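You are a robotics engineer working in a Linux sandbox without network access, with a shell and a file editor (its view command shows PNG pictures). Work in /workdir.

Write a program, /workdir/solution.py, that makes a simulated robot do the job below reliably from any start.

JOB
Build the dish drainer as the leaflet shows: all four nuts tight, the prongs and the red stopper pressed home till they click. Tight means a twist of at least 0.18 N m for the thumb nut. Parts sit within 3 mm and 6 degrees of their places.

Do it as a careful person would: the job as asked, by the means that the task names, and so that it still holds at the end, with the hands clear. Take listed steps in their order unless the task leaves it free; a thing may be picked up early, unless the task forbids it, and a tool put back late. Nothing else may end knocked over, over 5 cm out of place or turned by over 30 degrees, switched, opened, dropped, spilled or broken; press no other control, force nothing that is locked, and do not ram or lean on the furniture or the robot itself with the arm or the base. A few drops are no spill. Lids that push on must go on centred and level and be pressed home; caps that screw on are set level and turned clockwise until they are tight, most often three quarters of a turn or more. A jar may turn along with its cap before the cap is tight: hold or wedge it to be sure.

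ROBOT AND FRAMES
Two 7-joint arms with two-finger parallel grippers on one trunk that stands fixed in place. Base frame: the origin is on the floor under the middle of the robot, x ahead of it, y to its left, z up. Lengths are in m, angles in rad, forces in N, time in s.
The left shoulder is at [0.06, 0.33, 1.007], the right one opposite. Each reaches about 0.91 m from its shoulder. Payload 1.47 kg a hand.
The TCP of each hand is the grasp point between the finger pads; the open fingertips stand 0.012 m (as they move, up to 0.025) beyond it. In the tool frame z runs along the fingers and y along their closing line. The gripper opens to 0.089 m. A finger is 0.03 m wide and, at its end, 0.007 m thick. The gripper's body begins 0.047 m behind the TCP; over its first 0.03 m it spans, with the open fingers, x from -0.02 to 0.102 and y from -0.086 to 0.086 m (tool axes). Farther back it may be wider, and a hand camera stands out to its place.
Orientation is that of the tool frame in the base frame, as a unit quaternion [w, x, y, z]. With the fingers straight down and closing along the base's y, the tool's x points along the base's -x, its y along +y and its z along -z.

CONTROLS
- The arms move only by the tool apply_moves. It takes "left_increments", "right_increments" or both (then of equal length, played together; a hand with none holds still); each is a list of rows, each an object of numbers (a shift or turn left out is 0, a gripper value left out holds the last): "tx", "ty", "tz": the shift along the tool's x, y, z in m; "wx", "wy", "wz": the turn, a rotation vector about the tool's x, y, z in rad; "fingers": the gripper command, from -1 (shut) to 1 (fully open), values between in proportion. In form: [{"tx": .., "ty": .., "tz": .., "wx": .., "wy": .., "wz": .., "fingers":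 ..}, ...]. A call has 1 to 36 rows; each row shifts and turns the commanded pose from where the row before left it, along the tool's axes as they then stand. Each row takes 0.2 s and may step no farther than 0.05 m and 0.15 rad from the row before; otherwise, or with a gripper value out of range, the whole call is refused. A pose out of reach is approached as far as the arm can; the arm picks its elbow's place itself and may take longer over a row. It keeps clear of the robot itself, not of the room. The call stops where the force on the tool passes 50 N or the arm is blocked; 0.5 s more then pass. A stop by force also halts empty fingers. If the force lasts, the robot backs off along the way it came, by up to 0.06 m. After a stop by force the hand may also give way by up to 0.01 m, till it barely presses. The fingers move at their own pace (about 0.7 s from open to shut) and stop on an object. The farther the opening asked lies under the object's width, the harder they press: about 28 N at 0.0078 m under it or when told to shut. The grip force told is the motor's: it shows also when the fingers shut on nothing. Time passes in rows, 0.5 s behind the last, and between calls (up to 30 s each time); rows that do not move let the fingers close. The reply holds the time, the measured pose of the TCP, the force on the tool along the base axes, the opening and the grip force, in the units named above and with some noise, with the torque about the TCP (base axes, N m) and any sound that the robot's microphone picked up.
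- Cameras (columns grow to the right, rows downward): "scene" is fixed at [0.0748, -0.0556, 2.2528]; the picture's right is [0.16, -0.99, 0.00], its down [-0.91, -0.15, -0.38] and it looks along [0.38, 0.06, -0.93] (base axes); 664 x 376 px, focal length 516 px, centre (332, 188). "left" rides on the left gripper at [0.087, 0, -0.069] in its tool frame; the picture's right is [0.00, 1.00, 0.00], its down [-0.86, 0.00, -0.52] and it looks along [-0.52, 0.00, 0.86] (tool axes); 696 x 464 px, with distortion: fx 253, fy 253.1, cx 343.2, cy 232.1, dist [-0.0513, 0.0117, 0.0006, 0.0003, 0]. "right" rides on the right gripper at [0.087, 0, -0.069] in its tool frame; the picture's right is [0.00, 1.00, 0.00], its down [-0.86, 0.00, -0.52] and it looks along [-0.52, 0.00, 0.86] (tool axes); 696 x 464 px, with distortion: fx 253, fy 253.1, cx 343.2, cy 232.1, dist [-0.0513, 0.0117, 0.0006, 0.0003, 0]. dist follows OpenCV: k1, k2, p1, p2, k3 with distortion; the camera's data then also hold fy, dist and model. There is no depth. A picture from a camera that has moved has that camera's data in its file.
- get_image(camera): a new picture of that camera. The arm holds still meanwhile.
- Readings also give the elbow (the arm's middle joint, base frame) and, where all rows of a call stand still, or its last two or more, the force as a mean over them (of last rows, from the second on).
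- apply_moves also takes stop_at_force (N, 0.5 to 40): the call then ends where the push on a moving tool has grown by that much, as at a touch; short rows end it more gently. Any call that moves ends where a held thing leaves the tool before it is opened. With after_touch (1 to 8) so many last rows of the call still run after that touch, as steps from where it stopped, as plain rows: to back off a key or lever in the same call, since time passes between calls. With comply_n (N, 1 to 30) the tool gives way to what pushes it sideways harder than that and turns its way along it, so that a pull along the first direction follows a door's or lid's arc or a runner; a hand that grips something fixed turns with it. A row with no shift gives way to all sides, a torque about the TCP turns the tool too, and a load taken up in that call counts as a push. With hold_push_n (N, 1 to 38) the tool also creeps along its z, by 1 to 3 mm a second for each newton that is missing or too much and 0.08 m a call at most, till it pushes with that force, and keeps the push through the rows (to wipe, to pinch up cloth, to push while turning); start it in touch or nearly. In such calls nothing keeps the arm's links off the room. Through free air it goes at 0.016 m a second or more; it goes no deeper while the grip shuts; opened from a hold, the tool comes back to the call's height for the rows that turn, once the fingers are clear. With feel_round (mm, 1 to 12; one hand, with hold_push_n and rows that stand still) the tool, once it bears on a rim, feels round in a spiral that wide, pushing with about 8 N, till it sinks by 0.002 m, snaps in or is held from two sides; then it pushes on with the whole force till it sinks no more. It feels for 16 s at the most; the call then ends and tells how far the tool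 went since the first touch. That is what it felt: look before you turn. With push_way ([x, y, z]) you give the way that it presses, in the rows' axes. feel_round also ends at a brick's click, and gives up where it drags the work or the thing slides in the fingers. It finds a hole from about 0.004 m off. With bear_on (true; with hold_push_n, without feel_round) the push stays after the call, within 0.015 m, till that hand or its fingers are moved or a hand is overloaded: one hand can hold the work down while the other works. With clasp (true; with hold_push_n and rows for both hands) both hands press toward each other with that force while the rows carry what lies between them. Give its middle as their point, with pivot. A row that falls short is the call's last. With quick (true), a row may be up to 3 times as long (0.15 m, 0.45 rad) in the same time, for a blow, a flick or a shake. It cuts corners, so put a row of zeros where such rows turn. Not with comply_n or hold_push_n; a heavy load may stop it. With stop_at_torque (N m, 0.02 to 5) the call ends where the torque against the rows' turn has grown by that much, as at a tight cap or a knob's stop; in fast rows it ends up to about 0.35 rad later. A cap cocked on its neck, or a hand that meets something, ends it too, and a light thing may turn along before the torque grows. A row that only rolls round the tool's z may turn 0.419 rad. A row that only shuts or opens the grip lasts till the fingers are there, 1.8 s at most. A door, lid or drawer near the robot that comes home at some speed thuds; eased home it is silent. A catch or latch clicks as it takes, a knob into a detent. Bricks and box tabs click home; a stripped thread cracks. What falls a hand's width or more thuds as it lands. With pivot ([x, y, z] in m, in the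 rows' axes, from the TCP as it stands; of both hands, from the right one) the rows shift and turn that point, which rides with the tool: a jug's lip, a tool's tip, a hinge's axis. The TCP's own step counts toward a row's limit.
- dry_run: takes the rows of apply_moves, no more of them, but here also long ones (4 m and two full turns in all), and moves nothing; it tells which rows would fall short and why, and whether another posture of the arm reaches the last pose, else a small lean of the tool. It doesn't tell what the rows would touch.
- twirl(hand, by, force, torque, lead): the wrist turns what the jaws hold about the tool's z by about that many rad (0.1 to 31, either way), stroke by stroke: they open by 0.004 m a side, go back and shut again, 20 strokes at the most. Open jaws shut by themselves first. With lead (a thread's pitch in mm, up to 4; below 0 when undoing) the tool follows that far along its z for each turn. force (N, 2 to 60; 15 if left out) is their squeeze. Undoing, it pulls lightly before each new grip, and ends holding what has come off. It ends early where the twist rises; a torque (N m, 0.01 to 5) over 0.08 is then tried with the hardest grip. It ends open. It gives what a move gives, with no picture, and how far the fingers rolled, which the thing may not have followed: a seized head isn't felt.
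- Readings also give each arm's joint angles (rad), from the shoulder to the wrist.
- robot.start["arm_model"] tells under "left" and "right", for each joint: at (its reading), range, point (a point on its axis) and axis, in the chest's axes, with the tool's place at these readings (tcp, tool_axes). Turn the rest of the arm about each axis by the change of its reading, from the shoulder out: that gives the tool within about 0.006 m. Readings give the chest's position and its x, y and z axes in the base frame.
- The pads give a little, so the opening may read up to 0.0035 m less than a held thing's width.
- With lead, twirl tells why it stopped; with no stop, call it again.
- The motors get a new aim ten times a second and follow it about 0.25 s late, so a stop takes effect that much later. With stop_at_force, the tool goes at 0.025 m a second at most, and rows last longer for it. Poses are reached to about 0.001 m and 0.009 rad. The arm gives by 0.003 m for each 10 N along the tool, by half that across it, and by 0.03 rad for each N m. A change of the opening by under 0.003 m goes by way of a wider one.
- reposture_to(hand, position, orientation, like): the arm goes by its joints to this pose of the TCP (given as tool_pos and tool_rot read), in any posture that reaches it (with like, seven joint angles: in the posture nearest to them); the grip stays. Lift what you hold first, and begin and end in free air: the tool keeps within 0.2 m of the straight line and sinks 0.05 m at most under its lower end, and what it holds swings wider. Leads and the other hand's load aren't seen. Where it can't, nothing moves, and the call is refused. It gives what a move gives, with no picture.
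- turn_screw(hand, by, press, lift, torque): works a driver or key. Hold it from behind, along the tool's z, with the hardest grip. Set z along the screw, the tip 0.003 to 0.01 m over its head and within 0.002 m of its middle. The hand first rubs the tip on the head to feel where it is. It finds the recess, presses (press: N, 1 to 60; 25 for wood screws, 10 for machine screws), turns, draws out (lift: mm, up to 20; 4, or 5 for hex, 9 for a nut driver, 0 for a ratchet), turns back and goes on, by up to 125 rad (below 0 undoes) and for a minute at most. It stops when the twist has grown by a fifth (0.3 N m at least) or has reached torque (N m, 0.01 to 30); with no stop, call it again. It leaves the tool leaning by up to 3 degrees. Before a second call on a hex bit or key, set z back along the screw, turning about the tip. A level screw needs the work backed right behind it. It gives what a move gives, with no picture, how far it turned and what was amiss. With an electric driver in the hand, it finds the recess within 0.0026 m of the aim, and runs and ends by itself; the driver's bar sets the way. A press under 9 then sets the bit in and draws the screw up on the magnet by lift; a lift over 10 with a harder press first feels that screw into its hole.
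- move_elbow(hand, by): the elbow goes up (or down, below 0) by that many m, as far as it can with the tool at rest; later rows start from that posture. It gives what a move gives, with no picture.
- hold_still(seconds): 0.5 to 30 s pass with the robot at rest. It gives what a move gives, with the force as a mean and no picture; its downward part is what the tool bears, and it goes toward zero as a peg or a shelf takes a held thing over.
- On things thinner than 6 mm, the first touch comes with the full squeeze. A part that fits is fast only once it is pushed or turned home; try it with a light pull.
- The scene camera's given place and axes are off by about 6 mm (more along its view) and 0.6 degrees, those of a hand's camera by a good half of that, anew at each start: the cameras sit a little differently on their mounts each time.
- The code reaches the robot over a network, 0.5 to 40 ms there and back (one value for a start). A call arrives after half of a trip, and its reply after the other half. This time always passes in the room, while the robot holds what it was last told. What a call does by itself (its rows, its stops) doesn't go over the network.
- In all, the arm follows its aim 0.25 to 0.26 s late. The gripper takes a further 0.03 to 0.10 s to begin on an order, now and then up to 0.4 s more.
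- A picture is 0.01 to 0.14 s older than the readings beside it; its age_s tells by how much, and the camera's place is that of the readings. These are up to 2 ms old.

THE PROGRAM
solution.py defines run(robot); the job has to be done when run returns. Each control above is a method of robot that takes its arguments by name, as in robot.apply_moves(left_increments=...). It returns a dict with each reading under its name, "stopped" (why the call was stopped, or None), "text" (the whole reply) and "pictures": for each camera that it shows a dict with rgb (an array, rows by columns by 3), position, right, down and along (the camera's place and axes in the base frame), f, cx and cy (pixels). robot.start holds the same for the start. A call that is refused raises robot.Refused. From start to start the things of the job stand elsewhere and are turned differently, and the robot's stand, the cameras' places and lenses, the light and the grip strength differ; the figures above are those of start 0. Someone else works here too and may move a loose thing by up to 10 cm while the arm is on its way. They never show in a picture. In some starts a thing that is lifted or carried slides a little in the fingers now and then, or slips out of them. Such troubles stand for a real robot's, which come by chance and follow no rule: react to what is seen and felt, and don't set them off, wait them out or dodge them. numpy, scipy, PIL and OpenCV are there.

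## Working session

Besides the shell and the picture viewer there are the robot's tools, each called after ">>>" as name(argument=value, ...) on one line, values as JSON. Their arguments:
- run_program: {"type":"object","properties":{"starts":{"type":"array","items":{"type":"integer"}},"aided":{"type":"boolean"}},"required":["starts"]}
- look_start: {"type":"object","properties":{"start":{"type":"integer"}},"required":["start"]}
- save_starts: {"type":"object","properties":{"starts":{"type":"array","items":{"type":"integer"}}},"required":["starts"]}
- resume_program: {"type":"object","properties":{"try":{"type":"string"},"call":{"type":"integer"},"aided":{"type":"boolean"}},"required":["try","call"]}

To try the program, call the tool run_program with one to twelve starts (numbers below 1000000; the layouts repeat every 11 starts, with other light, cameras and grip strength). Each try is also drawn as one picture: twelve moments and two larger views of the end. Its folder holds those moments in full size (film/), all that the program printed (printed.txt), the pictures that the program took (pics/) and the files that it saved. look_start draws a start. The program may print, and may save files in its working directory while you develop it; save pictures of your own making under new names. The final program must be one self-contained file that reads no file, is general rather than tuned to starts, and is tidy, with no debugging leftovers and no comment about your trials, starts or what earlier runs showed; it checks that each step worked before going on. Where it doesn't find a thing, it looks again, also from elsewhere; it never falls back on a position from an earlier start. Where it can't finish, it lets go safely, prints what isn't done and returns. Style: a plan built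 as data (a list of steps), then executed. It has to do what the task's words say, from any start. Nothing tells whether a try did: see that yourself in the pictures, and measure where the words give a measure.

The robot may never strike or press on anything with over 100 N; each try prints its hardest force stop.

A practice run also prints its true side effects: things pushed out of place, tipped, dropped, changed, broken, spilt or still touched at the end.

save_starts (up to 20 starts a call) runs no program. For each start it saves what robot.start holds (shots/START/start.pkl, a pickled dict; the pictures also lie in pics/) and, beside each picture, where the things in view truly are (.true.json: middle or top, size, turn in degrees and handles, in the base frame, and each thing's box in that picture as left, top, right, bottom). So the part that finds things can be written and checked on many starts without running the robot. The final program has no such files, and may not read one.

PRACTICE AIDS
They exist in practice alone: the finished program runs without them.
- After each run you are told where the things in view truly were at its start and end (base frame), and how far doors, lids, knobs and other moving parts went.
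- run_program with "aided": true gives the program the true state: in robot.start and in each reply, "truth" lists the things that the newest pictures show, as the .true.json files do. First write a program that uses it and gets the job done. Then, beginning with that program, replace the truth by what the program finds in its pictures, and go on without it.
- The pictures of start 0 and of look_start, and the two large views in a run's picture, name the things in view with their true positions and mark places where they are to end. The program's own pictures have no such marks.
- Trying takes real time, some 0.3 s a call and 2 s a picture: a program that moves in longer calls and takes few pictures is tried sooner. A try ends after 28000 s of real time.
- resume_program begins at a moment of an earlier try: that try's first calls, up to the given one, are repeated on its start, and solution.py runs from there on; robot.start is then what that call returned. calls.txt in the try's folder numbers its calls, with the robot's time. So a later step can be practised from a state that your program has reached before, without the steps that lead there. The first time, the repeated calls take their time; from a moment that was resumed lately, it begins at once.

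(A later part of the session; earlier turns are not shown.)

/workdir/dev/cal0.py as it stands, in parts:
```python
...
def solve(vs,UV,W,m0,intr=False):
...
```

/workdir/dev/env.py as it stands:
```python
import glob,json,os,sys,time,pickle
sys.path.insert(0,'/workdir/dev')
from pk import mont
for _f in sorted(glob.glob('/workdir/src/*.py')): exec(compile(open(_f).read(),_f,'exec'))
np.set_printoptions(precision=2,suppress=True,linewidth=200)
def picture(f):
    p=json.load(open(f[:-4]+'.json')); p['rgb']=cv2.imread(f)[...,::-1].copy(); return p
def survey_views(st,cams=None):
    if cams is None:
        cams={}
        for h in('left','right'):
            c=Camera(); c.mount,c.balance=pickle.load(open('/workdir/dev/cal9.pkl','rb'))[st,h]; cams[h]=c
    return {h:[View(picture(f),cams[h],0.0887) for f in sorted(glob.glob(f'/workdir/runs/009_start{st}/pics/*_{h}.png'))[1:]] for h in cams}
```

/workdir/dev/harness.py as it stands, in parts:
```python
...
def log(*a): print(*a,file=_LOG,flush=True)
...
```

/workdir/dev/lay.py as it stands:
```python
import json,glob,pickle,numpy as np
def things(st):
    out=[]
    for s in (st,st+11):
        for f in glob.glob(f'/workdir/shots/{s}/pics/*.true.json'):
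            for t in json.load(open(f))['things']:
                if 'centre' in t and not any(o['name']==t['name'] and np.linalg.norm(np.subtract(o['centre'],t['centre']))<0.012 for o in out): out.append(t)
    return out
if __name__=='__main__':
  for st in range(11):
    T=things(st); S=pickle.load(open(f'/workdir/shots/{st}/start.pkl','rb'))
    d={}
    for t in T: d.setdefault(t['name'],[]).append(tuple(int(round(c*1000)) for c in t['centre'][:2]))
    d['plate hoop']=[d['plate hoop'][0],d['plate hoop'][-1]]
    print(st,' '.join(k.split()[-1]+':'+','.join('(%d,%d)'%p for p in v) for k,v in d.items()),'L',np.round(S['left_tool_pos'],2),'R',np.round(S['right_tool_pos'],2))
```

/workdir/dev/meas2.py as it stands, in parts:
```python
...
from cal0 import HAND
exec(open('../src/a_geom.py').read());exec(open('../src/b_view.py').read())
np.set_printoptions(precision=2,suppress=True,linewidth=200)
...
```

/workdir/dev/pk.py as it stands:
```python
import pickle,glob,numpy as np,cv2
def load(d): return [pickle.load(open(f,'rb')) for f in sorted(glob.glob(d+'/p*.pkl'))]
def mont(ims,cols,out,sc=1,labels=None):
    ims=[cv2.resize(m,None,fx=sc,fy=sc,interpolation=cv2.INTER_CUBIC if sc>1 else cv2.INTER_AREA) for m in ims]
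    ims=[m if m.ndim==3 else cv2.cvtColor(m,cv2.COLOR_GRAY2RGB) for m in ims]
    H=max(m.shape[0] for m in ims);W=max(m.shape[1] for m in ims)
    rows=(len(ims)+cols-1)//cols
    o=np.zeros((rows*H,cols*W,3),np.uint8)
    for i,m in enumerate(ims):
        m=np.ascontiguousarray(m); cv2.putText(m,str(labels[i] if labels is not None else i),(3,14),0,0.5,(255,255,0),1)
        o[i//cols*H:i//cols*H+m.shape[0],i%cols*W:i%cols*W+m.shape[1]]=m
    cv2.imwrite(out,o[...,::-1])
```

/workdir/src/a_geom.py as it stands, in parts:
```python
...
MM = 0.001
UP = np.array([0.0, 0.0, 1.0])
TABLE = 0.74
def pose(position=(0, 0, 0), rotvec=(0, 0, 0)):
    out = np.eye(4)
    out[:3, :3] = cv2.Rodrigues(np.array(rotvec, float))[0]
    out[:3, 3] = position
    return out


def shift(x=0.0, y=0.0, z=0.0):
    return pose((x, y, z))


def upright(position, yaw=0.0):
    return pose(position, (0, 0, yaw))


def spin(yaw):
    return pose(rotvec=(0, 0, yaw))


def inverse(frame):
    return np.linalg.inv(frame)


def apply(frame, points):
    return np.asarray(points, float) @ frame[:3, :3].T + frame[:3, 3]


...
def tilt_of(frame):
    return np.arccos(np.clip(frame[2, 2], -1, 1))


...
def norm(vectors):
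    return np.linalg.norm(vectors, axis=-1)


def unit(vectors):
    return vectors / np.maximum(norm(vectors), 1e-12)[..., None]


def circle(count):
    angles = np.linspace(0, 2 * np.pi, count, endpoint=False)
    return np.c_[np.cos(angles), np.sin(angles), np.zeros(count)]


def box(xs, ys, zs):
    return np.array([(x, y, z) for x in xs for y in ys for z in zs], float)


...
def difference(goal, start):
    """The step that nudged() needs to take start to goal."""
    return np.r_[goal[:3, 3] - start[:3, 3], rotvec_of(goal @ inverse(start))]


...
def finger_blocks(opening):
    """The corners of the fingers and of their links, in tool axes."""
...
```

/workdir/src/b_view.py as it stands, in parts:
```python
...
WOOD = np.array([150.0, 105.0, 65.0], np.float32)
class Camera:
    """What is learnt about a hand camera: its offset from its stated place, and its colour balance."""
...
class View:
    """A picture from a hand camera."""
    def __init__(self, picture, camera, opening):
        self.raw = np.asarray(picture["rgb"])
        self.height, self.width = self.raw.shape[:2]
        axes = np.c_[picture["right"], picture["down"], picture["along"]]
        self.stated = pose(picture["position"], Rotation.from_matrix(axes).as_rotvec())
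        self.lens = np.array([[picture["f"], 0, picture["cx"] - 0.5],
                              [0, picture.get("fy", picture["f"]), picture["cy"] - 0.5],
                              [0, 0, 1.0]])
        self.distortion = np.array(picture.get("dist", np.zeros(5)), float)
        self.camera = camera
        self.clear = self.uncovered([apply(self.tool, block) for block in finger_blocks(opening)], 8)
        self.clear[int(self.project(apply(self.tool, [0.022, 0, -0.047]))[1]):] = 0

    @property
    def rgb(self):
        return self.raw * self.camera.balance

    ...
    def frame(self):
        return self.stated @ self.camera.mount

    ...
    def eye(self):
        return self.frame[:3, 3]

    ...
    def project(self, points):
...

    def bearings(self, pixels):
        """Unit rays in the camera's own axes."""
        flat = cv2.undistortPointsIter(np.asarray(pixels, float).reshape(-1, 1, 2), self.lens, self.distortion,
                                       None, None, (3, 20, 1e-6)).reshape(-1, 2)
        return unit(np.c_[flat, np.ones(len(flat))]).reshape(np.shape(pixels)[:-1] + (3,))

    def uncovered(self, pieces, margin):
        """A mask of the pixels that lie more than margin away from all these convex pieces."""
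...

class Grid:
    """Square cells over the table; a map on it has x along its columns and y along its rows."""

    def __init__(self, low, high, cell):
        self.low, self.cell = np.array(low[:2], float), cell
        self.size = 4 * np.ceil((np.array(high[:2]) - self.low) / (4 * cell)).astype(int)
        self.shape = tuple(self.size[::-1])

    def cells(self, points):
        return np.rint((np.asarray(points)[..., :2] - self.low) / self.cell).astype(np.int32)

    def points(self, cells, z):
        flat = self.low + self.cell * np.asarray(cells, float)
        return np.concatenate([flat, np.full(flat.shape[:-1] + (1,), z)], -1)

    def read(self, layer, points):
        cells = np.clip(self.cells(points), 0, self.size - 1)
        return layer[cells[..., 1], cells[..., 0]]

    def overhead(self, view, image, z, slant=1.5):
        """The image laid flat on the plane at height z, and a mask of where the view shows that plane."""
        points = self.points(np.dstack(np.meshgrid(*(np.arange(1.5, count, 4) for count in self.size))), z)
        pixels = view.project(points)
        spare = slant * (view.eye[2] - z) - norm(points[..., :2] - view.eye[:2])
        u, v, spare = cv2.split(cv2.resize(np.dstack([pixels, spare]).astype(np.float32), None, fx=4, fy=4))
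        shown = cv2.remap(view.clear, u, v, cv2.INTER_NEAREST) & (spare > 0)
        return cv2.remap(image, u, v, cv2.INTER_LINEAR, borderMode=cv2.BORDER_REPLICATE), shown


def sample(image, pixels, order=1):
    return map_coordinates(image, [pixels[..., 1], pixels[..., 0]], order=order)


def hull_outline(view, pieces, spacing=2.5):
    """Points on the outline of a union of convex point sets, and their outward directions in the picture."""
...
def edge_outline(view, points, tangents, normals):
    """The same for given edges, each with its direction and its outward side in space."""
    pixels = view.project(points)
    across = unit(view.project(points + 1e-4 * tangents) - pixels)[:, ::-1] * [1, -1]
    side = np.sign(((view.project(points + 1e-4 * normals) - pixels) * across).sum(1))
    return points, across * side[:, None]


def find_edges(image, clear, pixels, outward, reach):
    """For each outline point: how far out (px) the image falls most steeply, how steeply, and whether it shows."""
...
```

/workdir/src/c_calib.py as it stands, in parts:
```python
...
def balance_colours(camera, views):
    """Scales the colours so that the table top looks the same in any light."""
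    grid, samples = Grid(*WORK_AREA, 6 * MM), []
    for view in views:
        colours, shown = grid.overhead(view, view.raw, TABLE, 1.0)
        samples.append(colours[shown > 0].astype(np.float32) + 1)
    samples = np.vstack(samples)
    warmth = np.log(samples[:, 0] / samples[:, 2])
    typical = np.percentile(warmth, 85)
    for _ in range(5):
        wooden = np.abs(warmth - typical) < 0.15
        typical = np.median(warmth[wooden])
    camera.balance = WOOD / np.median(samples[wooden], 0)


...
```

View /workdir/tmp/m.png

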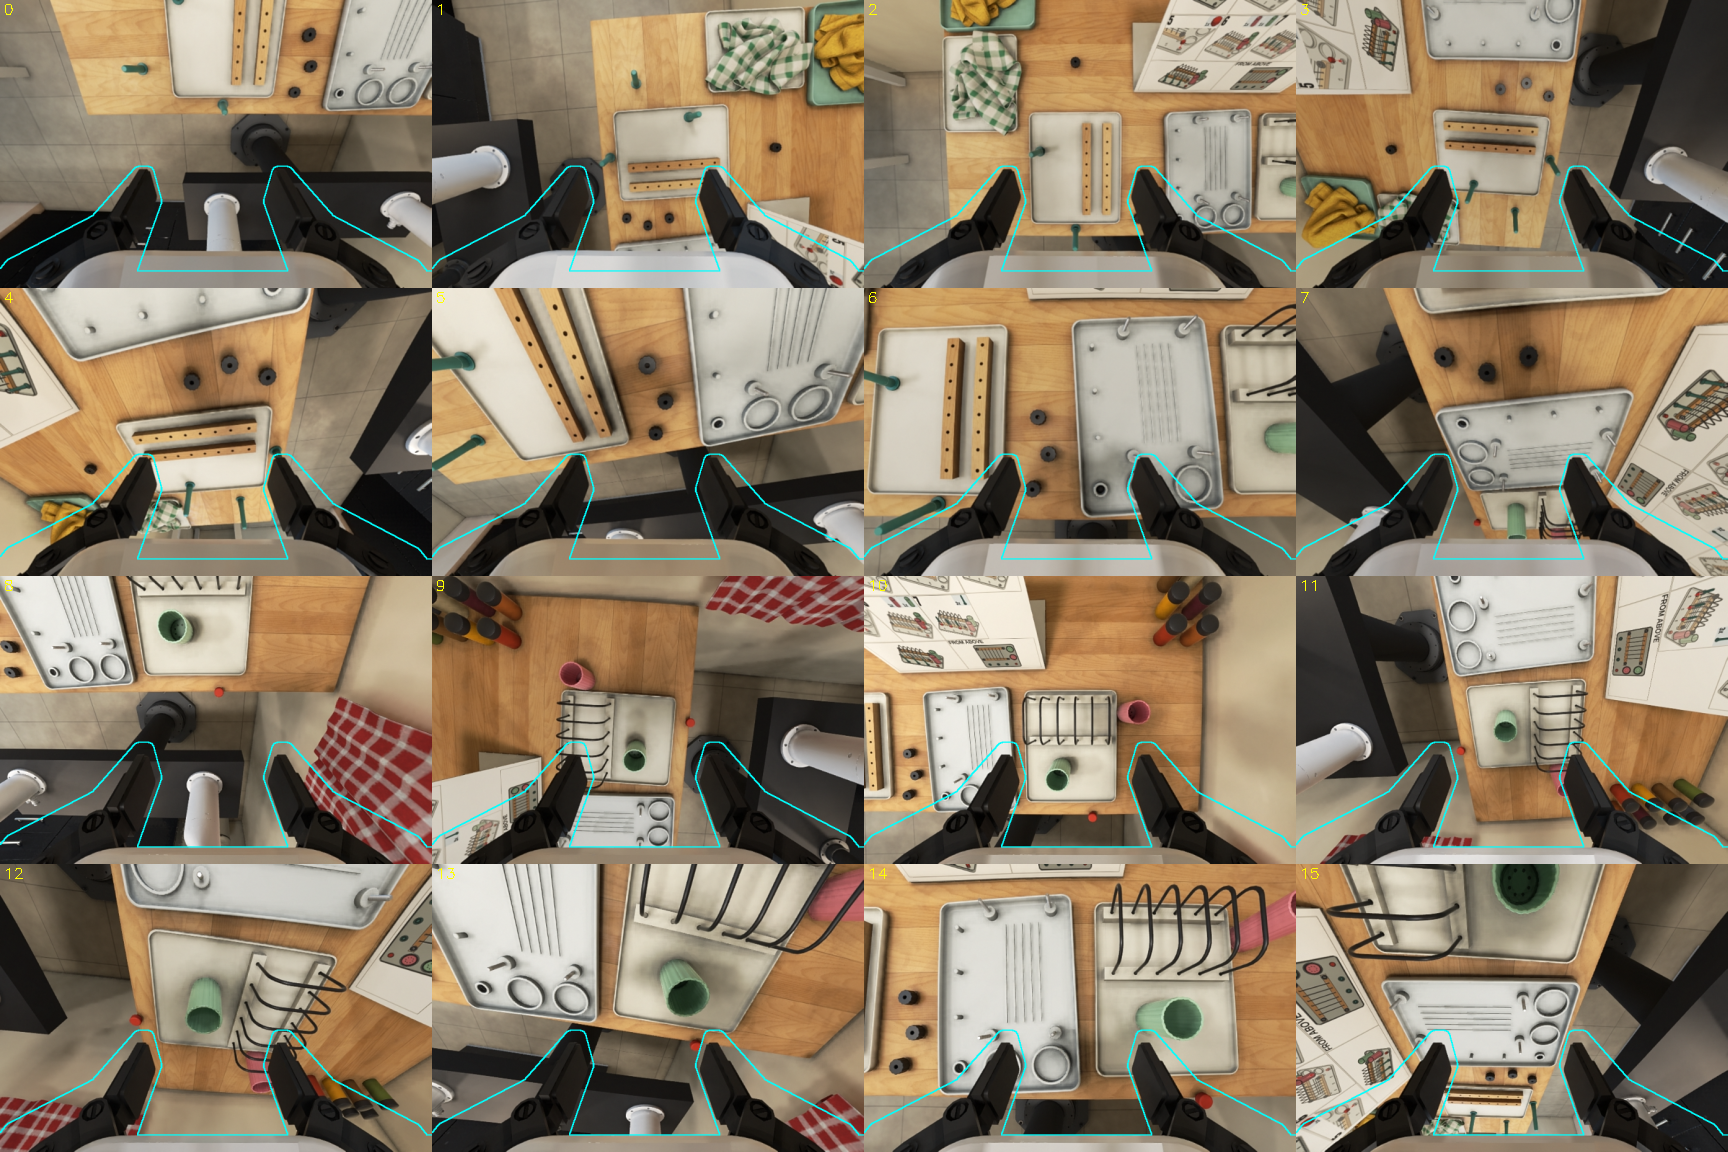

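```bash
cd /workdir && mv src/c_calib.py dev/c_calib_tracks.py && python - <<'E'
s=open('src/b_view.py').read()
s=s.replace('''        self.camera = camera
        self.clear = self.uncovered([apply(self.tool, block) for block in finger_blocks(opening)], 8)
        self.clear[int(self.project(apply(self.tool, [0.022, 0, -0.047]))[1]):] = 0
''','''        self.camera, self.opening = camera, opening
''')
a=s.index('    def bearings'); b=s.index('class Grid')
s=s[:a]+'''    def clear(self, things=(), margin=4):
        """A mask of the pixels that neither the gripper nor any of these things cover."""
        mask = np.pad(np.ones((self.height - 4, self.width - 4), np.uint8), 2)
        mask[int(self.project(apply(self.tool, [0.033, 0, -0.047]))[1]):] = 0
        pieces = [apply(self.tool, block) for block in finger_blocks(self.opening)]
        for piece in pieces + [piece for thing in things for piece in thing.pieces]:
            if ((piece - self.eye) @ self.frame[:3, 2]).min() > 5 * MM:
                hull = cv2.convexHull(self.project(piece).round().astype(np.int32))
                cv2.fillConvexPoly(mask, hull, 0)
                cv2.polylines(mask, [hull], True, 0, 2 * margin)
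        return mask


'''+s[b:]
a=s.index('    def overhead'); b=s.index('def sample')
s=s[:a]+'''    def overhead(self, view, image, z):
        """The image laid flat on the plane at height z; it is zero where the view doesn't show that plane."""
        points = self.points(np.dstack(np.meshgrid(*(np.arange(1.5, count, 4) for count in self.size))), z)
        pixels = cv2.resize(view.project(points).astype(np.float32), None, fx=4, fy=4)
        return cv2.remap(image, np.clip(pixels, -9, 9999), None, cv2.INTER_LINEAR)


'''+s[b:]
open('src/b_view.py','w').write(s)
E
cat > src/c_parts.py <<'E'
# ---------------------------------------------------------------------------- the parts
# A part's frame has its origin in the middle of its foot and z up as it stands in the drainer.


def chroma(rgb):
    return np.log((rgb[..., ::2] + 6) / (rgb[..., 1:2] + 6))


def likeness(rgb, colour, tolerance):
    """Near 1 where a pixel has the hue and saturation of colour, whatever its brightness."""
    return np.exp(-((chroma(rgb) - chroma(np.float32(colour))) ** 2).sum(-1) / (2 * tolerance ** 2))


def darkness(rgb, size):
    """Near 1 on dark patches that are less than size pixels wide."""
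    level = np.log(rgb[..., 0] + 10)
    return np.minimum(cv2.morphologyEx(level, cv2.MORPH_BLACKHAT, np.ones((size, size), np.uint8)), 1)


def paleness(rgb):
    """1 on grey or white, 0 on wood."""
    return np.clip((0.6 - np.log((rgb[..., 0] + 6) / (rgb[..., 2] + 6))) / 0.25, 0, 1)


def ring_edge(centre, radius, side=1):
    """Points, directions and normals along a level circle; the normals point in if side is -1."""
    spokes = circle(max(10, int(2 * np.pi * radius / (2.5 * MM))))
    return np.array([np.add(centre, radius * spokes), np.cross(UP, spokes), side * spokes])


def straight_edge(start, end, normal):
    points = np.linspace(start, end, int(norm(np.subtract(end, start)) / (4 * MM)))
    return np.array(np.broadcast_arrays(points, unit(points[1] - points[0]), np.array(normal, float)))


def placed_edges(view, frame, edges):
    return edge_outline(view, apply(frame, edges[0]), *(edges[1:] @ frame[:3, :3].T))


class Kind:
    """A kind of thing. pieces are convex point sets that make up its body, and period is the turn after which it
    looks the same. Along its outline the picture falls in channel. evidence() is high at its inside probes and
    low at its outside ones."""

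    period, cell, least_score, least_match = 2 * np.pi, 2 * MM, 0.2, 0.55
    rests = [np.eye(4)]

    def outlines(self, view, frame):
        return [(self.channel, *hull_outline(view, [apply(frame, piece) for piece in self.pieces]))]

    def probes(self, rest):
        return apply(rest, self.inside), apply(rest, self.outside)


class Base(Kind):
    name, cell, channel, least_match = "base", 4 * MM, (0, 0.3, 0.7), 0.45
    half = np.array([170, 120]) * MM
    floor, rim_top, post_top, stud_top, ring_top, drain_top, peg_top = np.array([8, 20, 20, 49, 17, 16, 21]) * MM
    studs = np.array([(-146, 82), (74, 82), (-146, -28), (74, -28)]) * MM
    rings = np.array([(127, 72), (127, -10)]) * MM
    pegs = np.array([(40, -86), (-40, -86), (-120, -86)]) * MM
    drain = np.array([127, -86]) * MM

    def __init__(self):
        self.pieces = [box(*np.outer(self.half, (-1, 1)), (0, self.floor))]
        edges, inside, outside = [], [], []
        for out in circle(4):
            along = np.cross(UP, out)
            middle = out * np.r_[self.half, 0] + self.rim_top * UP
            ends = middle + np.outer((-1, 1), along * np.r_[self.half, 0])
            short = ends + np.outer((20 * MM, -20 * MM), along)
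            edges += [straight_edge(*short, out), straight_edge(*(short - 3 * MM * out), -out)]
            inside.append(np.linspace(*short, 7) - 10 * MM * out)
            outside.append(np.linspace(*short, 7) + 10 * MM * out)
            wall = np.vstack([ends, ends - 3 * MM * out])
            self.pieces.append(np.vstack([wall, wall * [1, 1, 0]]))
        rounds = [(ring, self.ring_top, 31.6, 28.1) for ring in self.rings] + [(self.drain, self.drain_top, 11.7, 8.1)]
        for centre, top, outer, inner in rounds:
            edges += [ring_edge((*centre, top), outer * MM), ring_edge((*centre, top), inner * MM, -1)]
        rounds += [(stud, top, radius, 0) for stud in self.studs for top, radius in ((self.post_top, 11), (self.stud_top, 3))]
        rounds += [(peg, self.peg_top, 3.5, 0) for peg in self.pegs]
        for centre, top, outer, _ in rounds:
            self.pieces.append(np.vstack([circle(16) * outer * MM + (*centre, z) for z in (0, top)]))
        self.edges, self.inside, self.outside = np.hstack(edges), np.vstack(inside), np.vstack(outside)

    def evidence(self, rgb):
        return paleness(rgb)

    def outlines(self, view, frame):
        return [(self.channel, *placed_edges(view, frame, self.edges))]


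class Leaflet(Kind):
    """Its origin is the middle of its lower edge, and it leans back toward +x."""

    name, cell, channel, least_match = "leaflet", 4 * MM, (0, 0, 1), 0.3
    half_width, length, slope = 0.21, 0.297, np.array([0.5, 0, 0.866])

    def __init__(self):
        rungs = [box([0], (-self.half_width, self.half_width), [0]) + rise * self.slope
                 for rise in np.linspace(0, self.length, 25)]
        self.pieces = [np.vstack(pair) for pair in zip(rungs, rungs[1:])]
        self.edges = np.hstack([straight_edge(*rungs[0], -self.slope),
                                straight_edge(rungs[0][0], rungs[12][0], (0, -1, 0)),
                                straight_edge(rungs[0][1], rungs[12][1], (0, 1, 0))])
        points, _, normals = self.edges[:, ::8]
        self.inside, self.outside = points + 14 * MM * normals, points - 14 * MM * normals
        self.inside, self.outside = self.outside, self.inside

    def evidence(self, rgb):
        return paleness(rgb)

    def outlines(self, view, frame):
        return [(self.channel, *placed_edges(view, frame, self.edges))]


class Rail(Kind):
    name, period, channel, least_score, least_match = "rail", np.pi, (0.7, 0, -1), 0.15, 0.45
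    length, width, height = 250 * MM, 22 * MM, 16 * MM
    holes = np.array([-75, -45, -15, 15, 45, 75]) * MM

    def __init__(self):
        self.pieces = [box((-self.length / 2, self.length / 2), (-self.width / 2, self.width / 2), (0, self.height))]
        self.inside = box(np.r_[-110 * MM, self.holes, 110 * MM], [0], [self.height])
        self.outside = (self.inside[1:] + self.inside[:-1]) / 2
        self.edges = np.hstack([ring_edge(centre, 3.3 * MM) for centre in self.inside])

    def evidence(self, rgb):
        return darkness(rgb, 17)

    def outlines(self, view, frame):
        return super().outlines(view, frame) + [((-1, 0, 0), *placed_edges(view, frame, self.edges))]


class Hoop(Kind):
    name, period, channel, least_score = "hoop", np.pi, (-1, 0, 0), 0.3
    half_span, top, bend, width, height = np.array([55, 85.3, 25.5, 4.6, 87.6]) * MM
    rests = [pose(rotvec=(lean, 0, 0)) for lean in (-0.07, 0.07)]

    def __init__(self):
        knee = np.array([self.half_span, 0, self.top - self.bend])
        arc = knee + self.bend * (circle(32)[:8, [0, 2, 1]] - [1, 0, 0])
        side = np.vstack([np.linspace([self.half_span, 0, 0], knee, 12, endpoint=False), arc,
                          np.linspace([self.half_span - self.bend, 0, self.top], [2.5 * MM, 0, self.top], 6)])
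        self.wire = np.vstack([side, side[::-1] * [-1, 1, 1]])
        ball = np.vstack([np.eye(3), -np.eye(3)]) * self.width / 2
        joints = self.wire[[0, 12, 15, 17, 20, 31, 34, 36, 39, 51]]
        self.pieces = [np.vstack([start + ball, end + ball]) for start, end in zip(joints, joints[1:])]
        self.inside = self.wire[[5, 11, 16, 20, 23, 28, 31, 35, 40, 46]]
        self.outside = np.vstack([self.inside[3:7] + (0, side * 10 * MM, 0) for side in (-1, 1)])

    def evidence(self, rgb):
        return darkness(rgb, 17)

    def outlines(self, view, frame):
        wire = apply(frame, self.wire[1:-1])
        along = unit(np.gradient(wire, axis=0))
        aside = unit(np.cross(along, wire - view.eye))
        return [(self.channel, *edge_outline(view, wire + side * self.width / 2, along, side)) for side in (aside, -aside)]


class Turned(Kind):
    """A round part, given by (height, radius) pairs in mm for each of its pieces."""

    period = 0.0

    def __init__(self, name, profiles, colour, channel, width):
        self.name, self.colour, self.channel, self.width = name, colour, channel, width * MM
        self.pieces = [np.vstack([circle(32) * radius + z * UP for z, radius in profile]) * MM for profile in profiles]
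        self.radius, _, self.height = np.vstack(self.pieces).max(0)
        spokes = np.vstack([circle(4) * 0.3 * self.width, [0, 0, 0]])
        self.inside = np.vstack([spokes + share * self.height * UP for share in (0.25, 0.9)])

    def evidence(self, rgb):
        if self.colour is None:
            return darkness(rgb, 71) * likeness(rgb, (50, 50, 50), 0.35)
        return likeness(rgb, self.colour, 0.1 + 0.25 * norm(chroma(np.float32(self.colour))))

    def probes(self, rest):
        body = apply(rest, np.vstack(self.pieces)) * [1, 1, 0]
        return apply(rest, self.inside), body[np.argmax(circle(12) @ body.T, 1)] + 9 * MM * circle(12)


BASE, LEAFLET, RAIL, HOOP = Base(), Leaflet(), Rail(), Hoop()
NUT = Turned("nut", [[(0, 13.2), (16, 13.2)]], None, (-1, 0, 0), 26)
STOPPER = Turned("stopper", [[(0, 8), (5, 8)], [(5, 12.2), (11, 12.2)]], (150, 40, 35), (0.5, -1, 0), 24)
GREEN_CUP = Turned("green cup", [[(0, 27), (88, 27)]], (75, 110, 80), (-1, 1, 0), 54)
PINK_CUP = Turned("pink cup", [[(0, 27), (88, 27)]], (135, 60, 70), (0.5, -1, 0.5), 54)
PRONG = Turned("prong", [[(0, 14), (4, 14)], [(4, 7.5), (81, 6.6), (85, 4.8), (87, 1)]], (25, 70, 65), (-1, 0.5, 0.3), 15)


class Thing:
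    def __init__(self, kind, frame):
        self.kind, self.frame, self.match = kind, frame, 0.0

    @property
    def position(self):
        return self.frame[:3, 3]

    @property
    def pieces(self):
        return [apply(self.frame, piece) for piece in self.kind.pieces]


E
cat > src/d_vision.py <<'E'
# ---------------------------------------------------------------------------- finding things

WORK_AREA = ((0.12, -0.8), (1.1, 0.8))
ON_PLANE = np.array([5 * MM, 5 * MM, 0, 0, 0, 0.05])
MOUNT_SPREAD = np.array([3 * MM, 3 * MM, 5 * MM, 0.005, 0.005, 0.005])


def balance_colours(camera, views):
    """Scales the colours so that the table top looks the same in any light."""
    samples = np.vstack([Grid(view.eye - 0.3, view.eye + 0.3, 6 * MM)
                        .overhead(view, view.raw * view.clear()[..., None], TABLE).reshape(-1, 3) for view in views])
    samples = samples[samples.min(1) > 15].astype(np.float32)
    warmth = np.log(samples[:, 0] / samples[:, 2])
    typical = np.percentile(warmth, 85)
    for _ in range(5):
        wooden = np.abs(warmth - typical) < 0.15
        typical = np.median(warmth[wooden])
    camera.balance = WOOD / np.median(samples[wooden], 0)


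def slopes(view, points, outward, about):
    """How far out (px) each outline point goes for a unit shift or turn along the axes of the frame about."""
    axes, arms = about[:3, :3].T, points - about[:3, 3]
    motions = np.concatenate([np.broadcast_to(axes[:, None], (3,) + arms.shape), np.cross(axes[:, None], arms)])
    return ((view.project(points + 1e-5 * motions) - view.project(points)) * outward).sum(2).T / 1e-5


def fit(thing, views, spread=ON_PLANE, about=None, reaches=(6, 5, 4, 3, 2, 2), hidden_by=(), cameras=()):
    """Moves a thing until its outline lies on edges, and notes in thing.match how much of it does.

    spread is how far it may be expected to shift and turn along the axes of the frame about. The mounts of the
    given cameras are corrected along with it."""
    about = shift(*thing.position) if about is None else about
    relative, masks, images = inverse(about) @ thing.frame, [view.clear(hidden_by) for view in views], {}
    scale = np.concatenate([spread] + [MOUNT_SPREAD] * len(cameras))
    state = np.concatenate([np.zeros(6)] + [difference(camera.mount, np.eye(4)) / MOUNT_SPREAD for camera in cameras])
    for reach in reaches:
        stiffness, pull, matched, counted = np.eye(len(state)), -state, 0, 0
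        for view, mask in zip(views, masks):
            for channel, points, outward in thing.kind.outlines(view, thing.frame):
                if (view, channel) not in images:
                    images[view, channel] = view.rgb @ np.float32(channel)
                found, fall, shown = find_edges(images[view, channel], mask, view.project(points), outward, reach)
                rows = np.zeros((len(points), len(state)))
                rows[:, :6] = slopes(view, points, outward, about)
                if view.camera in cameras:
                    first = 6 + 6 * cameras.index(view.camera)
                    rows[:, first:first + 6] = -slopes(view, points, outward, view.frame)
                rows *= scale
                weights = shown * np.clip(fall / 20, 0, 1) ** 2 / (1 + (4 * found / reach) ** 2)
                stiffness, pull = stiffness + rows.T * weights @ rows, pull + rows.T @ (weights * found)
                matched, counted = matched + np.sum(shown & (fall > 6) & (np.abs(found) < 1)), counted + shown.sum()
        state = state + np.linalg.solve(stiffness, pull)
        steps = [pose(step[:3], step[3:]) for step in (state * scale).reshape(-1, 6)]
        thing.frame = about @ steps[0] @ relative
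        for camera, step in zip(cameras, steps[1:]):
            camera.mount = step
    thing.match = matched / max(counted, 15)
    return thing


def sweep(kind, rest, views, area, floor, count):
    """The poses within the area where the views agree best that such a thing rests."""
    inside, outside = kind.probes(rest)
    probes = np.vstack([inside, outside])
    signs = np.r_[np.full(len(inside), 1 / len(inside)), np.full(len(outside), -1 / len(outside))]
    margin = int(norm(probes[:, :2]).max() / kind.cell) + 2
    grid = Grid(np.subtract(area[0], margin * kind.cell), np.add(area[1], margin * kind.cell), kind.cell)
    images = []
    for view in views:
        shown = view.clear().astype(np.float32)
        images.append(np.dstack([kind.evidence(view.rgb) * shown, shown]).astype(np.float32))
    levels, layers = np.rint(probes[:, 2] / kind.cell).astype(int), {}
    for level in set(levels):
        total, seen = cv2.split(sum(grid.overhead(view, image, floor + level * kind.cell)
                                    for view, image in zip(views, images)))
        layers[level] = cv2.GaussianBlur(total / np.maximum(seen, 1), (0, 0), 0.7)
    period = kind.period if tilt_of(rest) < 0.3 else 2 * np.pi
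    yaws = np.linspace(0, period, 1 + int(period * margin / 2), endpoint=False)
    rows, columns = np.subtract(grid.shape, 2 * margin)
    peaks = []
    for yaw in yaws:
        score = np.zeros((rows, columns), np.float32)
        offsets = margin + np.rint(apply(spin(yaw), probes)[:, :2] / kind.cell).astype(int)
        for (u, v), level, sign in zip(offsets, levels, signs):
            score = cv2.scaleAdd(layers[level][v:v + rows, u:u + columns], sign, score)
        tops = np.argwhere((score > kind.least_score) & (score >= cv2.dilate(score, np.ones((7, 7), np.uint8))))
        peaks += [(score[v, u], u + margin, v + margin, yaw) for v, u in tops]
    chosen = []
    for score, u, v, yaw in sorted(peaks, reverse=True)[:4000]:
        spot = grid.points((u, v), floor)
        if all(norm(spot - other) > 6 * kind.cell or 0.4 < abs(yaw - turn) < period - 0.4 for _, other, turn in chosen):
            chosen.append((score, spot, yaw))
        if len(chosen) == count:
            break
    return [(score, upright(spot, yaw) @ rest) for score, spot, yaw in chosen]


E
cat >> dev/env.py <<'E'
def draw(v,things,sc=1,crop=None,half=60):
    m=cv2.resize(np.clip(v.rgb*1.25,0,255).astype(np.uint8),None,fx=sc,fy=sc,interpolation=cv2.INTER_CUBIC)
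    for t in things:
        for ch,P,N in t.kind.outlines(v,t.frame):
            uv=v.project(P); f,s,ok=find_edges(v.rgb@np.float32(ch),v.clear(),uv,N,2)
            for (a,b),g,o in zip((uv+.5)*sc-.5,(s>6)&(abs(f)<1),ok):
                if o: cv2.circle(m,(int(round(a)),int(round(b))),int(sc>=2),(0,255,0) if g else (255,0,255),-1)
    if crop is not None:
        c=v.project(np.array(crop))*sc; m=cv2.getRectSubPix(m,(int(2*half*sc),)*2,(float(round(c[0]))+.5,float(round(c[1]))+.5))
    return m
import lay
def true_base(st):
    t=[t for t in lay.things(st%11) if t['name']=='drainer base'][0]; return upright([*t['centre'][:2],TABLE],np.radians(t['yaw']))
E
cat > dev/t1.py <<'E'
from env import *
out={}
for st in range(110,121):
    cams={h:Camera() for h in('left','right')}; V=survey_views(st,cams); C=list(cams.values()); t0=time.time()
    for h in cams: balance_colours(cams[h],V[h][:4])
    hi=V['left'][:4]+V['right'][:4]; res=[]
    for sc,fr in sweep(BASE,np.eye(4),hi,WORK_AREA,TABLE,6):
        for c in C: c.mount=np.eye(4)
        res.append((fit(Thing(BASE,fr),hi,reaches=(8,8,6,6,4,3,2),cameras=C),sc,[c.mount for c in C]))
    b,_,M=max(res,key=lambda r:r[0].match)
    for c,m in zip(C,M): c.mount=m
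    fit(b,V['left']+V['right'],reaches=(4,3,3,2,2,2),cameras=C)
    print(st,np.array([r[1] for r in res]),np.array([r[0].match for r in res]),'%.2f'%b.match,(difference(b.frame,true_base(st))*1000).round(1)[[0,1,5]],round(time.time()-t0))
    if st==110: print(difference(C[0].mount,np.eye(4))*1000)
    for h in cams: out[st,h]=cams[h].mount,cams[h].balance
pickle.dump(out,open('/workdir/dev/cal9.pkl','wb'))
from pk import load
cal=pickle.load(open('/workdir/dev/cal.pkl','rb'))
for st in (7,18,29):
    ps=load(f'/workdir/runs/005_start{st}'); C=[Camera(),Camera()]; V=[View(p,C[i>=16],0.0887) for i,p in enumerate(ps)]
    balance_colours(C[0],V[:16]);balance_colours(C[1],V[16:])
    b=fit(Thing(BASE,true_base(st)),V,reaches=(10,8,8,6,6,4,3,2,2,2),cameras=C)
    for c,h in zip(C,('left','right')): print(st,h,(difference(c.mount,np.eye(4))-cal[st,h][:6])*1000,'%.2f'%b.match)
E
python dev/t1.py
```

```text
110 [0.8  0.79 0.56 0.55 0.53 0.53] [0.93 0.62 0.37 0.41 0.08 0.09] 0.93 [ 0.9  0.7 -0.4] 4
[ 1.42  1.68 -5.43  1.22 -6.11 -0.84]
111 [0.87 0.87 0.66 0.65 0.6  0.59] [0.95 0.6  0.46 0.41 0.42 0.41] 0.95 [-0.2  0.   3.1] 4
112 [0.86 0.85 0.63 0.63 0.55 0.54] [0.94 0.58 0.33 0.32 0.3  0.27] 0.94 [ 0.5 -0.4 -0.6] 4
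113 [0.8  0.79 0.62 0.62 0.57 0.57] [0.63 0.96 0.43 0.48 0.41 0.51] 0.96 [0.4 0.7 1.2] 5
114 [0.83 0.82 0.63 0.63 0.63 0.62] [0.96 0.63 0.34 0.34 0.08 0.09] 0.96 [-0.   0.6 -0.9] 5
115 [0.87 0.86 0.65 0.65 0.61 0.59] [0.54 0.91 0.32 0.32 0.25 0.28] 0.91 [ 0.5  0.8 -4.9] 5
116 [0.9  0.89 0.62 0.62 0.6  0.59] [0.52 0.87 0.38 0.39 0.31 0.28] 0.87 [ 0.2  0.5 -7.5] 4
117 [0.83 0.82 0.62 0.6  0.57 0.57] [0.6  0.96 0.4  0.42 0.28 0.29] 0.96 [0.1 0.4 4. ] 6
118 [0.86 0.85 0.6  0.6  0.57 0.56] [0.61 0.93 0.34 0.4  0.34 0.44] 0.93 [ 0.8  1.3 -0.7] 4
119 [0.83 0.83 0.6  0.59 0.54 0.54] [0.91 0.56 0.37 0.39 0.28 0.31] 0.91 [0.6 0.1 5.9] 3
120 [0.85 0.84 0.6  0.6  0.59 0.58] [0.6  0.96 0.09 0.08 0.31 0.29] 0.96 [ 0.6  0.1 -1.8] 3
7 left [ 0.03 -0.34 -0.52 -0.93 -0.08  0.87] 0.92
7 right [-0.    0.21  0.73  1.49  0.22  0.37] 0.92
18 left [-0.16 -0.44  0.47 -2.01  0.75  0.44] 0.82
18 right [ 0.39 -0.77  2.04 -1.2  -1.38 -1.88] 0.82
29 left [-0.29  0.07 -0.17  0.58  0.94 -0.8 ] 0.91
29 right [-0.73 -0.62  0.63 -0.88  2.31 -2.58] 0.91
```

```bash
cd /workdir && cat >> src/d_vision.py <<'E'
def nearest_views(point, views, count):
    showing = [view for view in views if sample(view.clear(), view.project(point[None]), 0)[0]]
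    return sorted(showing, key=lambda view: norm(view.eye - point))[:count]


E
cat > dev/t3.py <<'E'
from env import *
cols={}
for st in range(110,121):
    V=survey_views(st); vs=V['left']+V['right']; t0=time.time(); line=''
    for kind,n in ((LEAFLET,1),(RAIL,2),(HOOP,6),(GREEN_CUP,1),(PINK_CUP,1),(PRONG,3),(STOPPER,1),(NUT,4)):
        out=[]
        for rest in kind.rests:
          for sc,fr in sweep(kind,rest,vs,WORK_AREA,TABLE+(0.007 if kind is HOOP else 0.002),n+3):
            t=Thing(kind,fr); near=nearest_views(t.position,vs,5)
            fit(t,near,np.array([.004,.004,.002,0.03*(kind is HOOP),0,0.05*(kind.period>0)]),t.frame if kind is HOOP else None); t.sc=sc; out.append(t)
        out.sort(key=lambda t:-t.match*t.sc); keep=[]
        for t in out:
            if all(norm(t.position-o.position)>0.018 for o in keep): keep.append(t)
        for t in keep[:n]:
            if isinstance(kind,Turned):
                for v in nearest_views(t.position,vs,4):
                    uv=v.project(apply(t.frame,kind.inside)); cols.setdefault(kind.name,[]).append(np.median([sample(v.rgb[...,c],uv) for c in range(3)],1))
        line+=' %s %d/%d|'%(kind.name[:3],100*min(t.sc for t in keep[:n]),100*min(t.match for t in keep[:n]))+','.join('%d/%d'%(t.sc*100,t.match*100) for t in keep[n:n+1])+('!' if len(keep)<n else '')
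    print(st,line,round(time.time()-t0))
for k,c in cols.items():
    c=np.array(c); print(k,np.median(c,0),np.percentile(chroma(c),[5,50,95],axis=0).T.ravel())
E
python dev/t3.py
```

```text
Traceback (most recent call last):
  File "/workdir/dev/t3.py", line 18, in <module>
    line+=' %s %d/%d|'%(kind.name[:3],100*min(t.sc for t in keep[:n]),100*min(t.match for t in keep[:n]))+','.join('%d/%d'%(t.sc*100,t.match*100) for t in keep[n:n+1])+('!' if len(keep)<n else '')
                                          ~~~^^^^^^^^^^^^^^^^^^^^^^^^
ValueError: min() iterable argument is empty
```

```bash
cd /workdir && sed -i "s/100\*min(t.sc for t in keep\[:n\]),100\*min(t.match for t in keep\[:n\])/100*min([t.sc for t in keep[:n]]+[9]),100*min([t.match for t in keep[:n]]+[9])/" dev/t3.py && sed -i 's/(25, 70, 65)/(38, 68, 60)/' src/c_parts.py && python dev/t3.py
```

```text
110  lea 85/97|62/59 rai 48/97|36/74 hoo 62/90|49/40 gre 45/90|24/4 pin 57/79|26/14 pro 48/92|31/24 sto 70/90|60/31 nut 61/72|47/61 15
111  lea 82/95|62/58 rai 53/91|36/75 hoo 59/87|38/18 gre 57/85|31/5 pin 58/88|42/10 pro 58/86|23/25 sto 70/87|28/36 nut 61/79|47/46 13
112  lea 90/98|66/53 rai 54/89|37/75 hoo 56/90| gre 58/96|38/3 pin 57/93|24/24 pro 62/90|39/20 sto 69/82|57/42 nut 62/72|48/37 16
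113  lea 84/99|65/55 rai 60/97|45/78 hoo 65/89| gre 48/82|33/8 pin 60/94|26/17 pro 58/89|30/27 sto 67/80|34/19 nut 60/82|46/37 18
114  lea 87/89|72/63 rai 58/92|40/74 hoo 63/87|53/32 gre 49/88|34/7 pin 52/89|24/23 pro 60/94|29/31 sto 62/68|56/55 nut 62/75|48/38 21
115  lea 87/99|63/54 rai 42/87|35/67 hoo 55/89|48/28 gre 53/94|31/4 pin 52/87|24/11 pro 53/94|33/31 sto 62/77|64/42 nut 55/70|44/64 16
116  lea 85/100|64/45 rai 42/78|30/69 hoo 58/87|50/33 gre 45/78|27/3 pin 49/88|29/9 pro 51/93|22/5 sto 53/52|63/24 nut 57/75|48/71 17
117  lea 86/99|64/37 rai 59/90|44/78 hoo 58/85|58/28 gre 59/86|37/7 pin 50/85|24/12 pro 69/85|25/27 sto 63/77|37/37 nut 49/37|45/35 16
118  lea 82/99|64/56 rai 58/82|45/77 hoo 58/89|47/36 gre 57/90|27/7 pin 51/81|27/11 pro 61/88|26/29 sto 66/91|55/35 nut 61/74|37/60 14
119  lea 87/99|70/53 rai 45/87|34/60 hoo 64/81|55/31 gre 55/95|26/7 pin 51/90|24/9 pro 57/81|22/28 sto 58/66|54/39 nut 64/79|48/31 14
120  lea 85/99|65/52 rai 46/73|35/55 hoo 58/86|52/38 gre 58/90|37/6 pin 54/88|23/14 pro 59/92|20/28 sto 62/62|50/70 nut 55/76|47/39 20
green cup [54.55 71.84 54.2 ] [-0.37 -0.21 -0.02 -0.36 -0.27 -0.15]
pink cup [107.96  52.35  48.06] [ 0.57  0.66  0.93 -0.13  0.03  0.1 ]
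prong [39.45 61.19 48.62] [-0.49 -0.36 -0.08 -0.26 -0.2  -0.1 ]
stopper [149.18  43.17  30.35] [ 1.    1.16  1.22 -0.34 -0.3  -0.17]
nut [37.9  36.38 34.61] [-0.04  0.06  0.16 -0.13 -0.06  0.06]
```

```bash
cd /workdir && sed -i 's/(38, 68, 60)/(39, 62, 50)/; s/(75, 110, 80)/(53, 73, 54)/; s/(135, 60, 70)/(110, 52, 53)/; s/(150, 40, 35)/(149, 43, 30)/' src/c_parts.py && cat > dev/t4.py <<'E'
from env import *
ims=[];lab=[]
for st in (115,116,117,120):
    V=survey_views(st); vs=V['left']+V['right']
    for kind,n in ((STOPPER,1),(NUT,4)):
        out=[]
        for sc,fr in sweep(kind,np.eye(4),vs,WORK_AREA,TABLE+0.002,n+4):
            t=Thing(kind,fr); near=nearest_views(t.position,vs,5)
            fit(t,near,np.array([.004,.004,.002,0,0,0])); t.sc=sc; out.append(t)
        out.sort(key=lambda t:-t.match*t.sc)
        for t in out[n-1:n+1]:
            print(st,kind.name,t.position*1000,round(t.sc,2),round(t.match,2),len(nearest_views(t.position,vs,9)))
            for v in (nearest_views(t.position,vs,3)*3)[:3]: ims.append(draw(v,[t],3,t.position+[0,0,.006],22)); lab.append(st)
mont(ims,12,'tmp/m.png',1,lab)
E
python dev/t4.py
```

```text
115 stopper [ 714.27 -293.58  744.01] 0.69 0.76 6
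115 stopper [ 169.07 -674.2   741.46] 0.5 0.42 2
115 nut [527.81 591.72 739.71] 0.55 0.8 7
115 nut [590.15 401.74 743.61] 0.44 0.65 8
116 stopper [ 767.66 -476.72  741.3 ] 0.53 0.52 6
116 stopper [ 162.53 -776.89  741.59] 0.44 0.53 1
116 nut [490.06 388.96 743.07] 0.58 0.77 8
116 nut [432.8  441.25 741.2 ] 0.49 0.72 7
117 stopper [ 226.82 -235.2   743.66] 0.71 0.79 6
117 stopper [ 690.11 -503.98  740.88] 0.4 0.38 3
117 nut [209.72 204.79 740.58] 0.49 0.38 7
117 nut [366.24 -68.95 745.44] 0.45 0.36 9
120 stopper [ 862.03 -239.06  743.1 ] 0.69 0.63 8
120 stopper [1103.23   67.02  742.55] 0.57 0.71 1
120 nut [626.25 512.29 740.  ] 0.56 0.77 8
120 nut [518.62 533.5  741.51] 0.37 0.6 6
```

View /workdir/tmp/m.png

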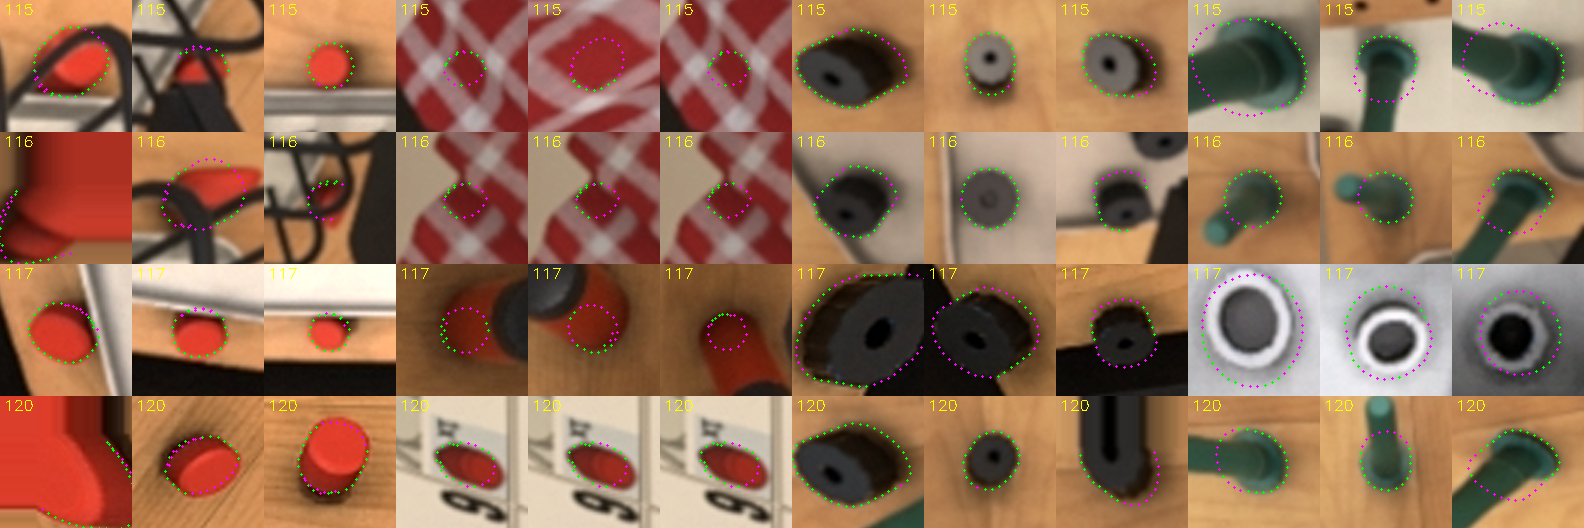

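```bash
cd /workdir && cat > dev/t5.py <<'E'
from env import *
from scipy.optimize import minimize
data=[]
for st in range(110,121):
    V=survey_views(st); vs=V['left']+V['right']
    sc,fr=sweep(STOPPER,np.eye(4),vs,((0.2,-0.7),(0.95,0.3)),TABLE+0.002,1)[0]
    t=fit(Thing(STOPPER,fr),nearest_views(fr[:3,3],vs,5),np.array([.004,.004,.003,0,0,0])); print(st,(t.position*1000).round(1),end='; ')
    for v in nearest_views(t.position,vs,4):
        d=v.eye-t.position; uv=v.project(t.position)
        if 30<uv[0]<660 and uv[1]>30: data.append((norm(d[:2])/d[2]/norm(d),v,t,st))
data.sort(key=lambda d:-d[0])
ims=[]
for _,v,t,st in data[:14]:
    z=unit(t.position+[0,0,.005]-v.eye); x=unit(np.cross(z,UP)); y=np.cross(z,x); g=np.linspace(-.022,.022,220)
    P=t.position*[1,1,0]+[0,0,.747]+g[None,:,None]*x+g[:,None,None]*y
    m=cv2.remap(np.clip(v.rgb*1.6,0,255).astype(np.uint8),v.project(P).astype(np.float32),None,cv2.INTER_CUBIC)
    for h,r in ((0,8),(14,12)):
        for p in circle(24)*r*MM+[0,0,(h-7)*MM]: cv2.circle(m,(int(110+p@x*5000),int(110+p@y*5000)),1,(0,255,255),-1)
    ims.append(m)
mont(ims,7,'tmp/m.png',1,[d[3] for d in data])
E
python dev/t5.py
```

```text
110 [ 398.3 -374.8  742.6]; 111 [ 575.8 -415.7  746.8]; 112 [364.6 -77.1 743.3]; 113 [ 328.3 -536.7  741.9]; 114 [ 645.4 -465.2  744.5]; 115 [ 714.2 -293.6  744.2]; 116 [ 767.7 -476.9  741.1]; 117 [ 226.9 -235.1  743.8]; 118 [ 507.6 -282.1  746.8]; 119 [ 687.4 -450.3  744.1]; 120 [ 862.  -239.1  743.2]; 
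```

View /workdir/tmp/m.png

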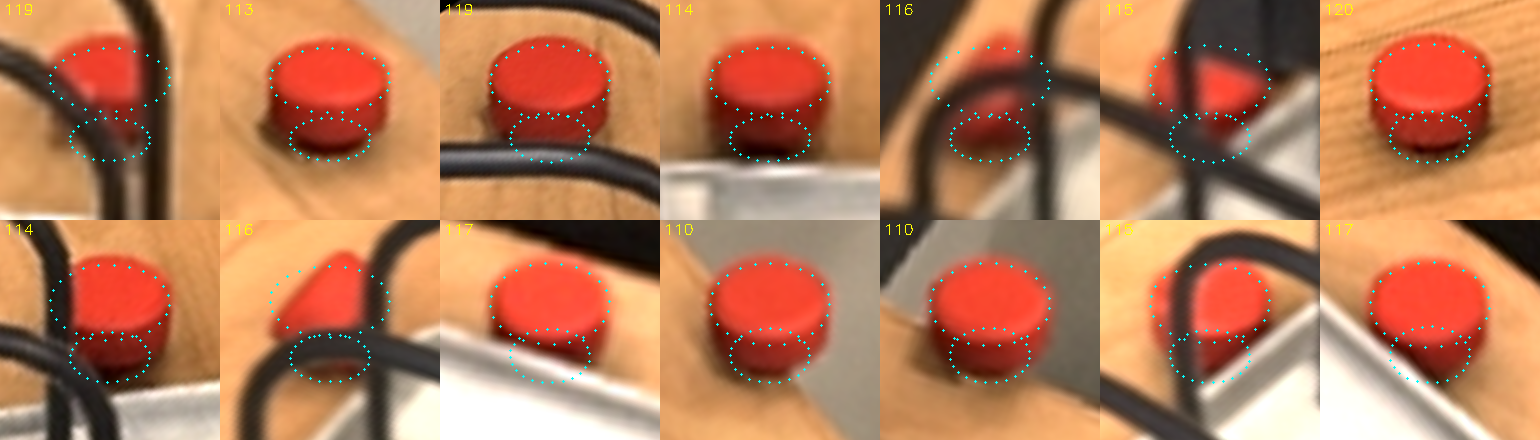

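```bash
cd /workdir && cat > dev/t5.py <<'E'
from env import *
P={110:(398.3,-374.8),112:(364.6,-77.1),113:(328.3,-536.7),114:(645.4,-465.2),117:(226.9,-235.1),119:(687.4,-450.3),120:(862,-239.1)}
D={}
for st,p in P.items():
    V=survey_views(st); p=np.r_[np.array(p)*MM,TABLE]; D[st]=p,nearest_views(p,V['left']+V['right'],6)
for th in (8,9,10,11,12):
  for r in (11.8,12.2):
    K=Turned("stopper",[[(0,7.5),(7,7.5)],[(7,r),(7+th,r)]],(149,43,30),(0.5,-1,0),24)
    T=[fit(Thing(K,upright(p)),vs,np.array([.004,.004,.004,0,0,0]),reaches=(5,4,3,2,2,2)) for p,vs in D.values()]
    res=[]
    for t,(p,vs) in zip(T,D.values()):
        for v in vs:
            ch,Q,N=K.outlines(v,t.frame)[0]; f,s,ok=find_edges(v.rgb@np.float32(ch),v.clear(),v.project(Q),N,2); res+=list(f[ok&(s>10)])
    print(th,r,np.mean([t.match for t in T]).round(3),np.median(np.abs(res)).round(3),np.array([t.position[2]*1000-740 for t in T]).round(1))
E
python dev/t5.py
```

```text
8 11.8 0.848 0.274 [0.6 0.5 1.4 1.6 0.9 1.4 0.9]
8 12.2 0.878 0.275 [0.5 0.1 1.2 1.1 0.6 1.  0.3]
9 11.8 0.854 0.244 [-0.1 -0.4  0.7  0.6  0.1  0.6  0.4]
9 12.2 0.878 0.301 [-0.2 -0.7  0.4  0.2 -0.2  0.2 -0.2]
10 11.8 0.844 0.237 [-0.8 -1.3 -0.1 -0.4 -0.7 -0.4 -0.3]
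10 12.2 0.855 0.343 [-1.1 -1.5 -0.4 -0.8 -1.2 -0.9 -0.8]
11 11.8 0.831 0.293 [-1.3 -1.9 -0.7 -1.3 -1.7 -1.5 -0.8]
11 12.2 0.821 0.424 [-1.4 -2.5 -1.  -1.8 -2.  -2.1 -1.1]
12 11.8 0.79 0.357 [-1.6 -2.4 -0.7 -2.2 -2.6 -2.5 -1.4]
12 12.2 0.746 0.491 [-1.3 -2.9 -0.6 -2.7 -2.7 -3.  -0.8]
```

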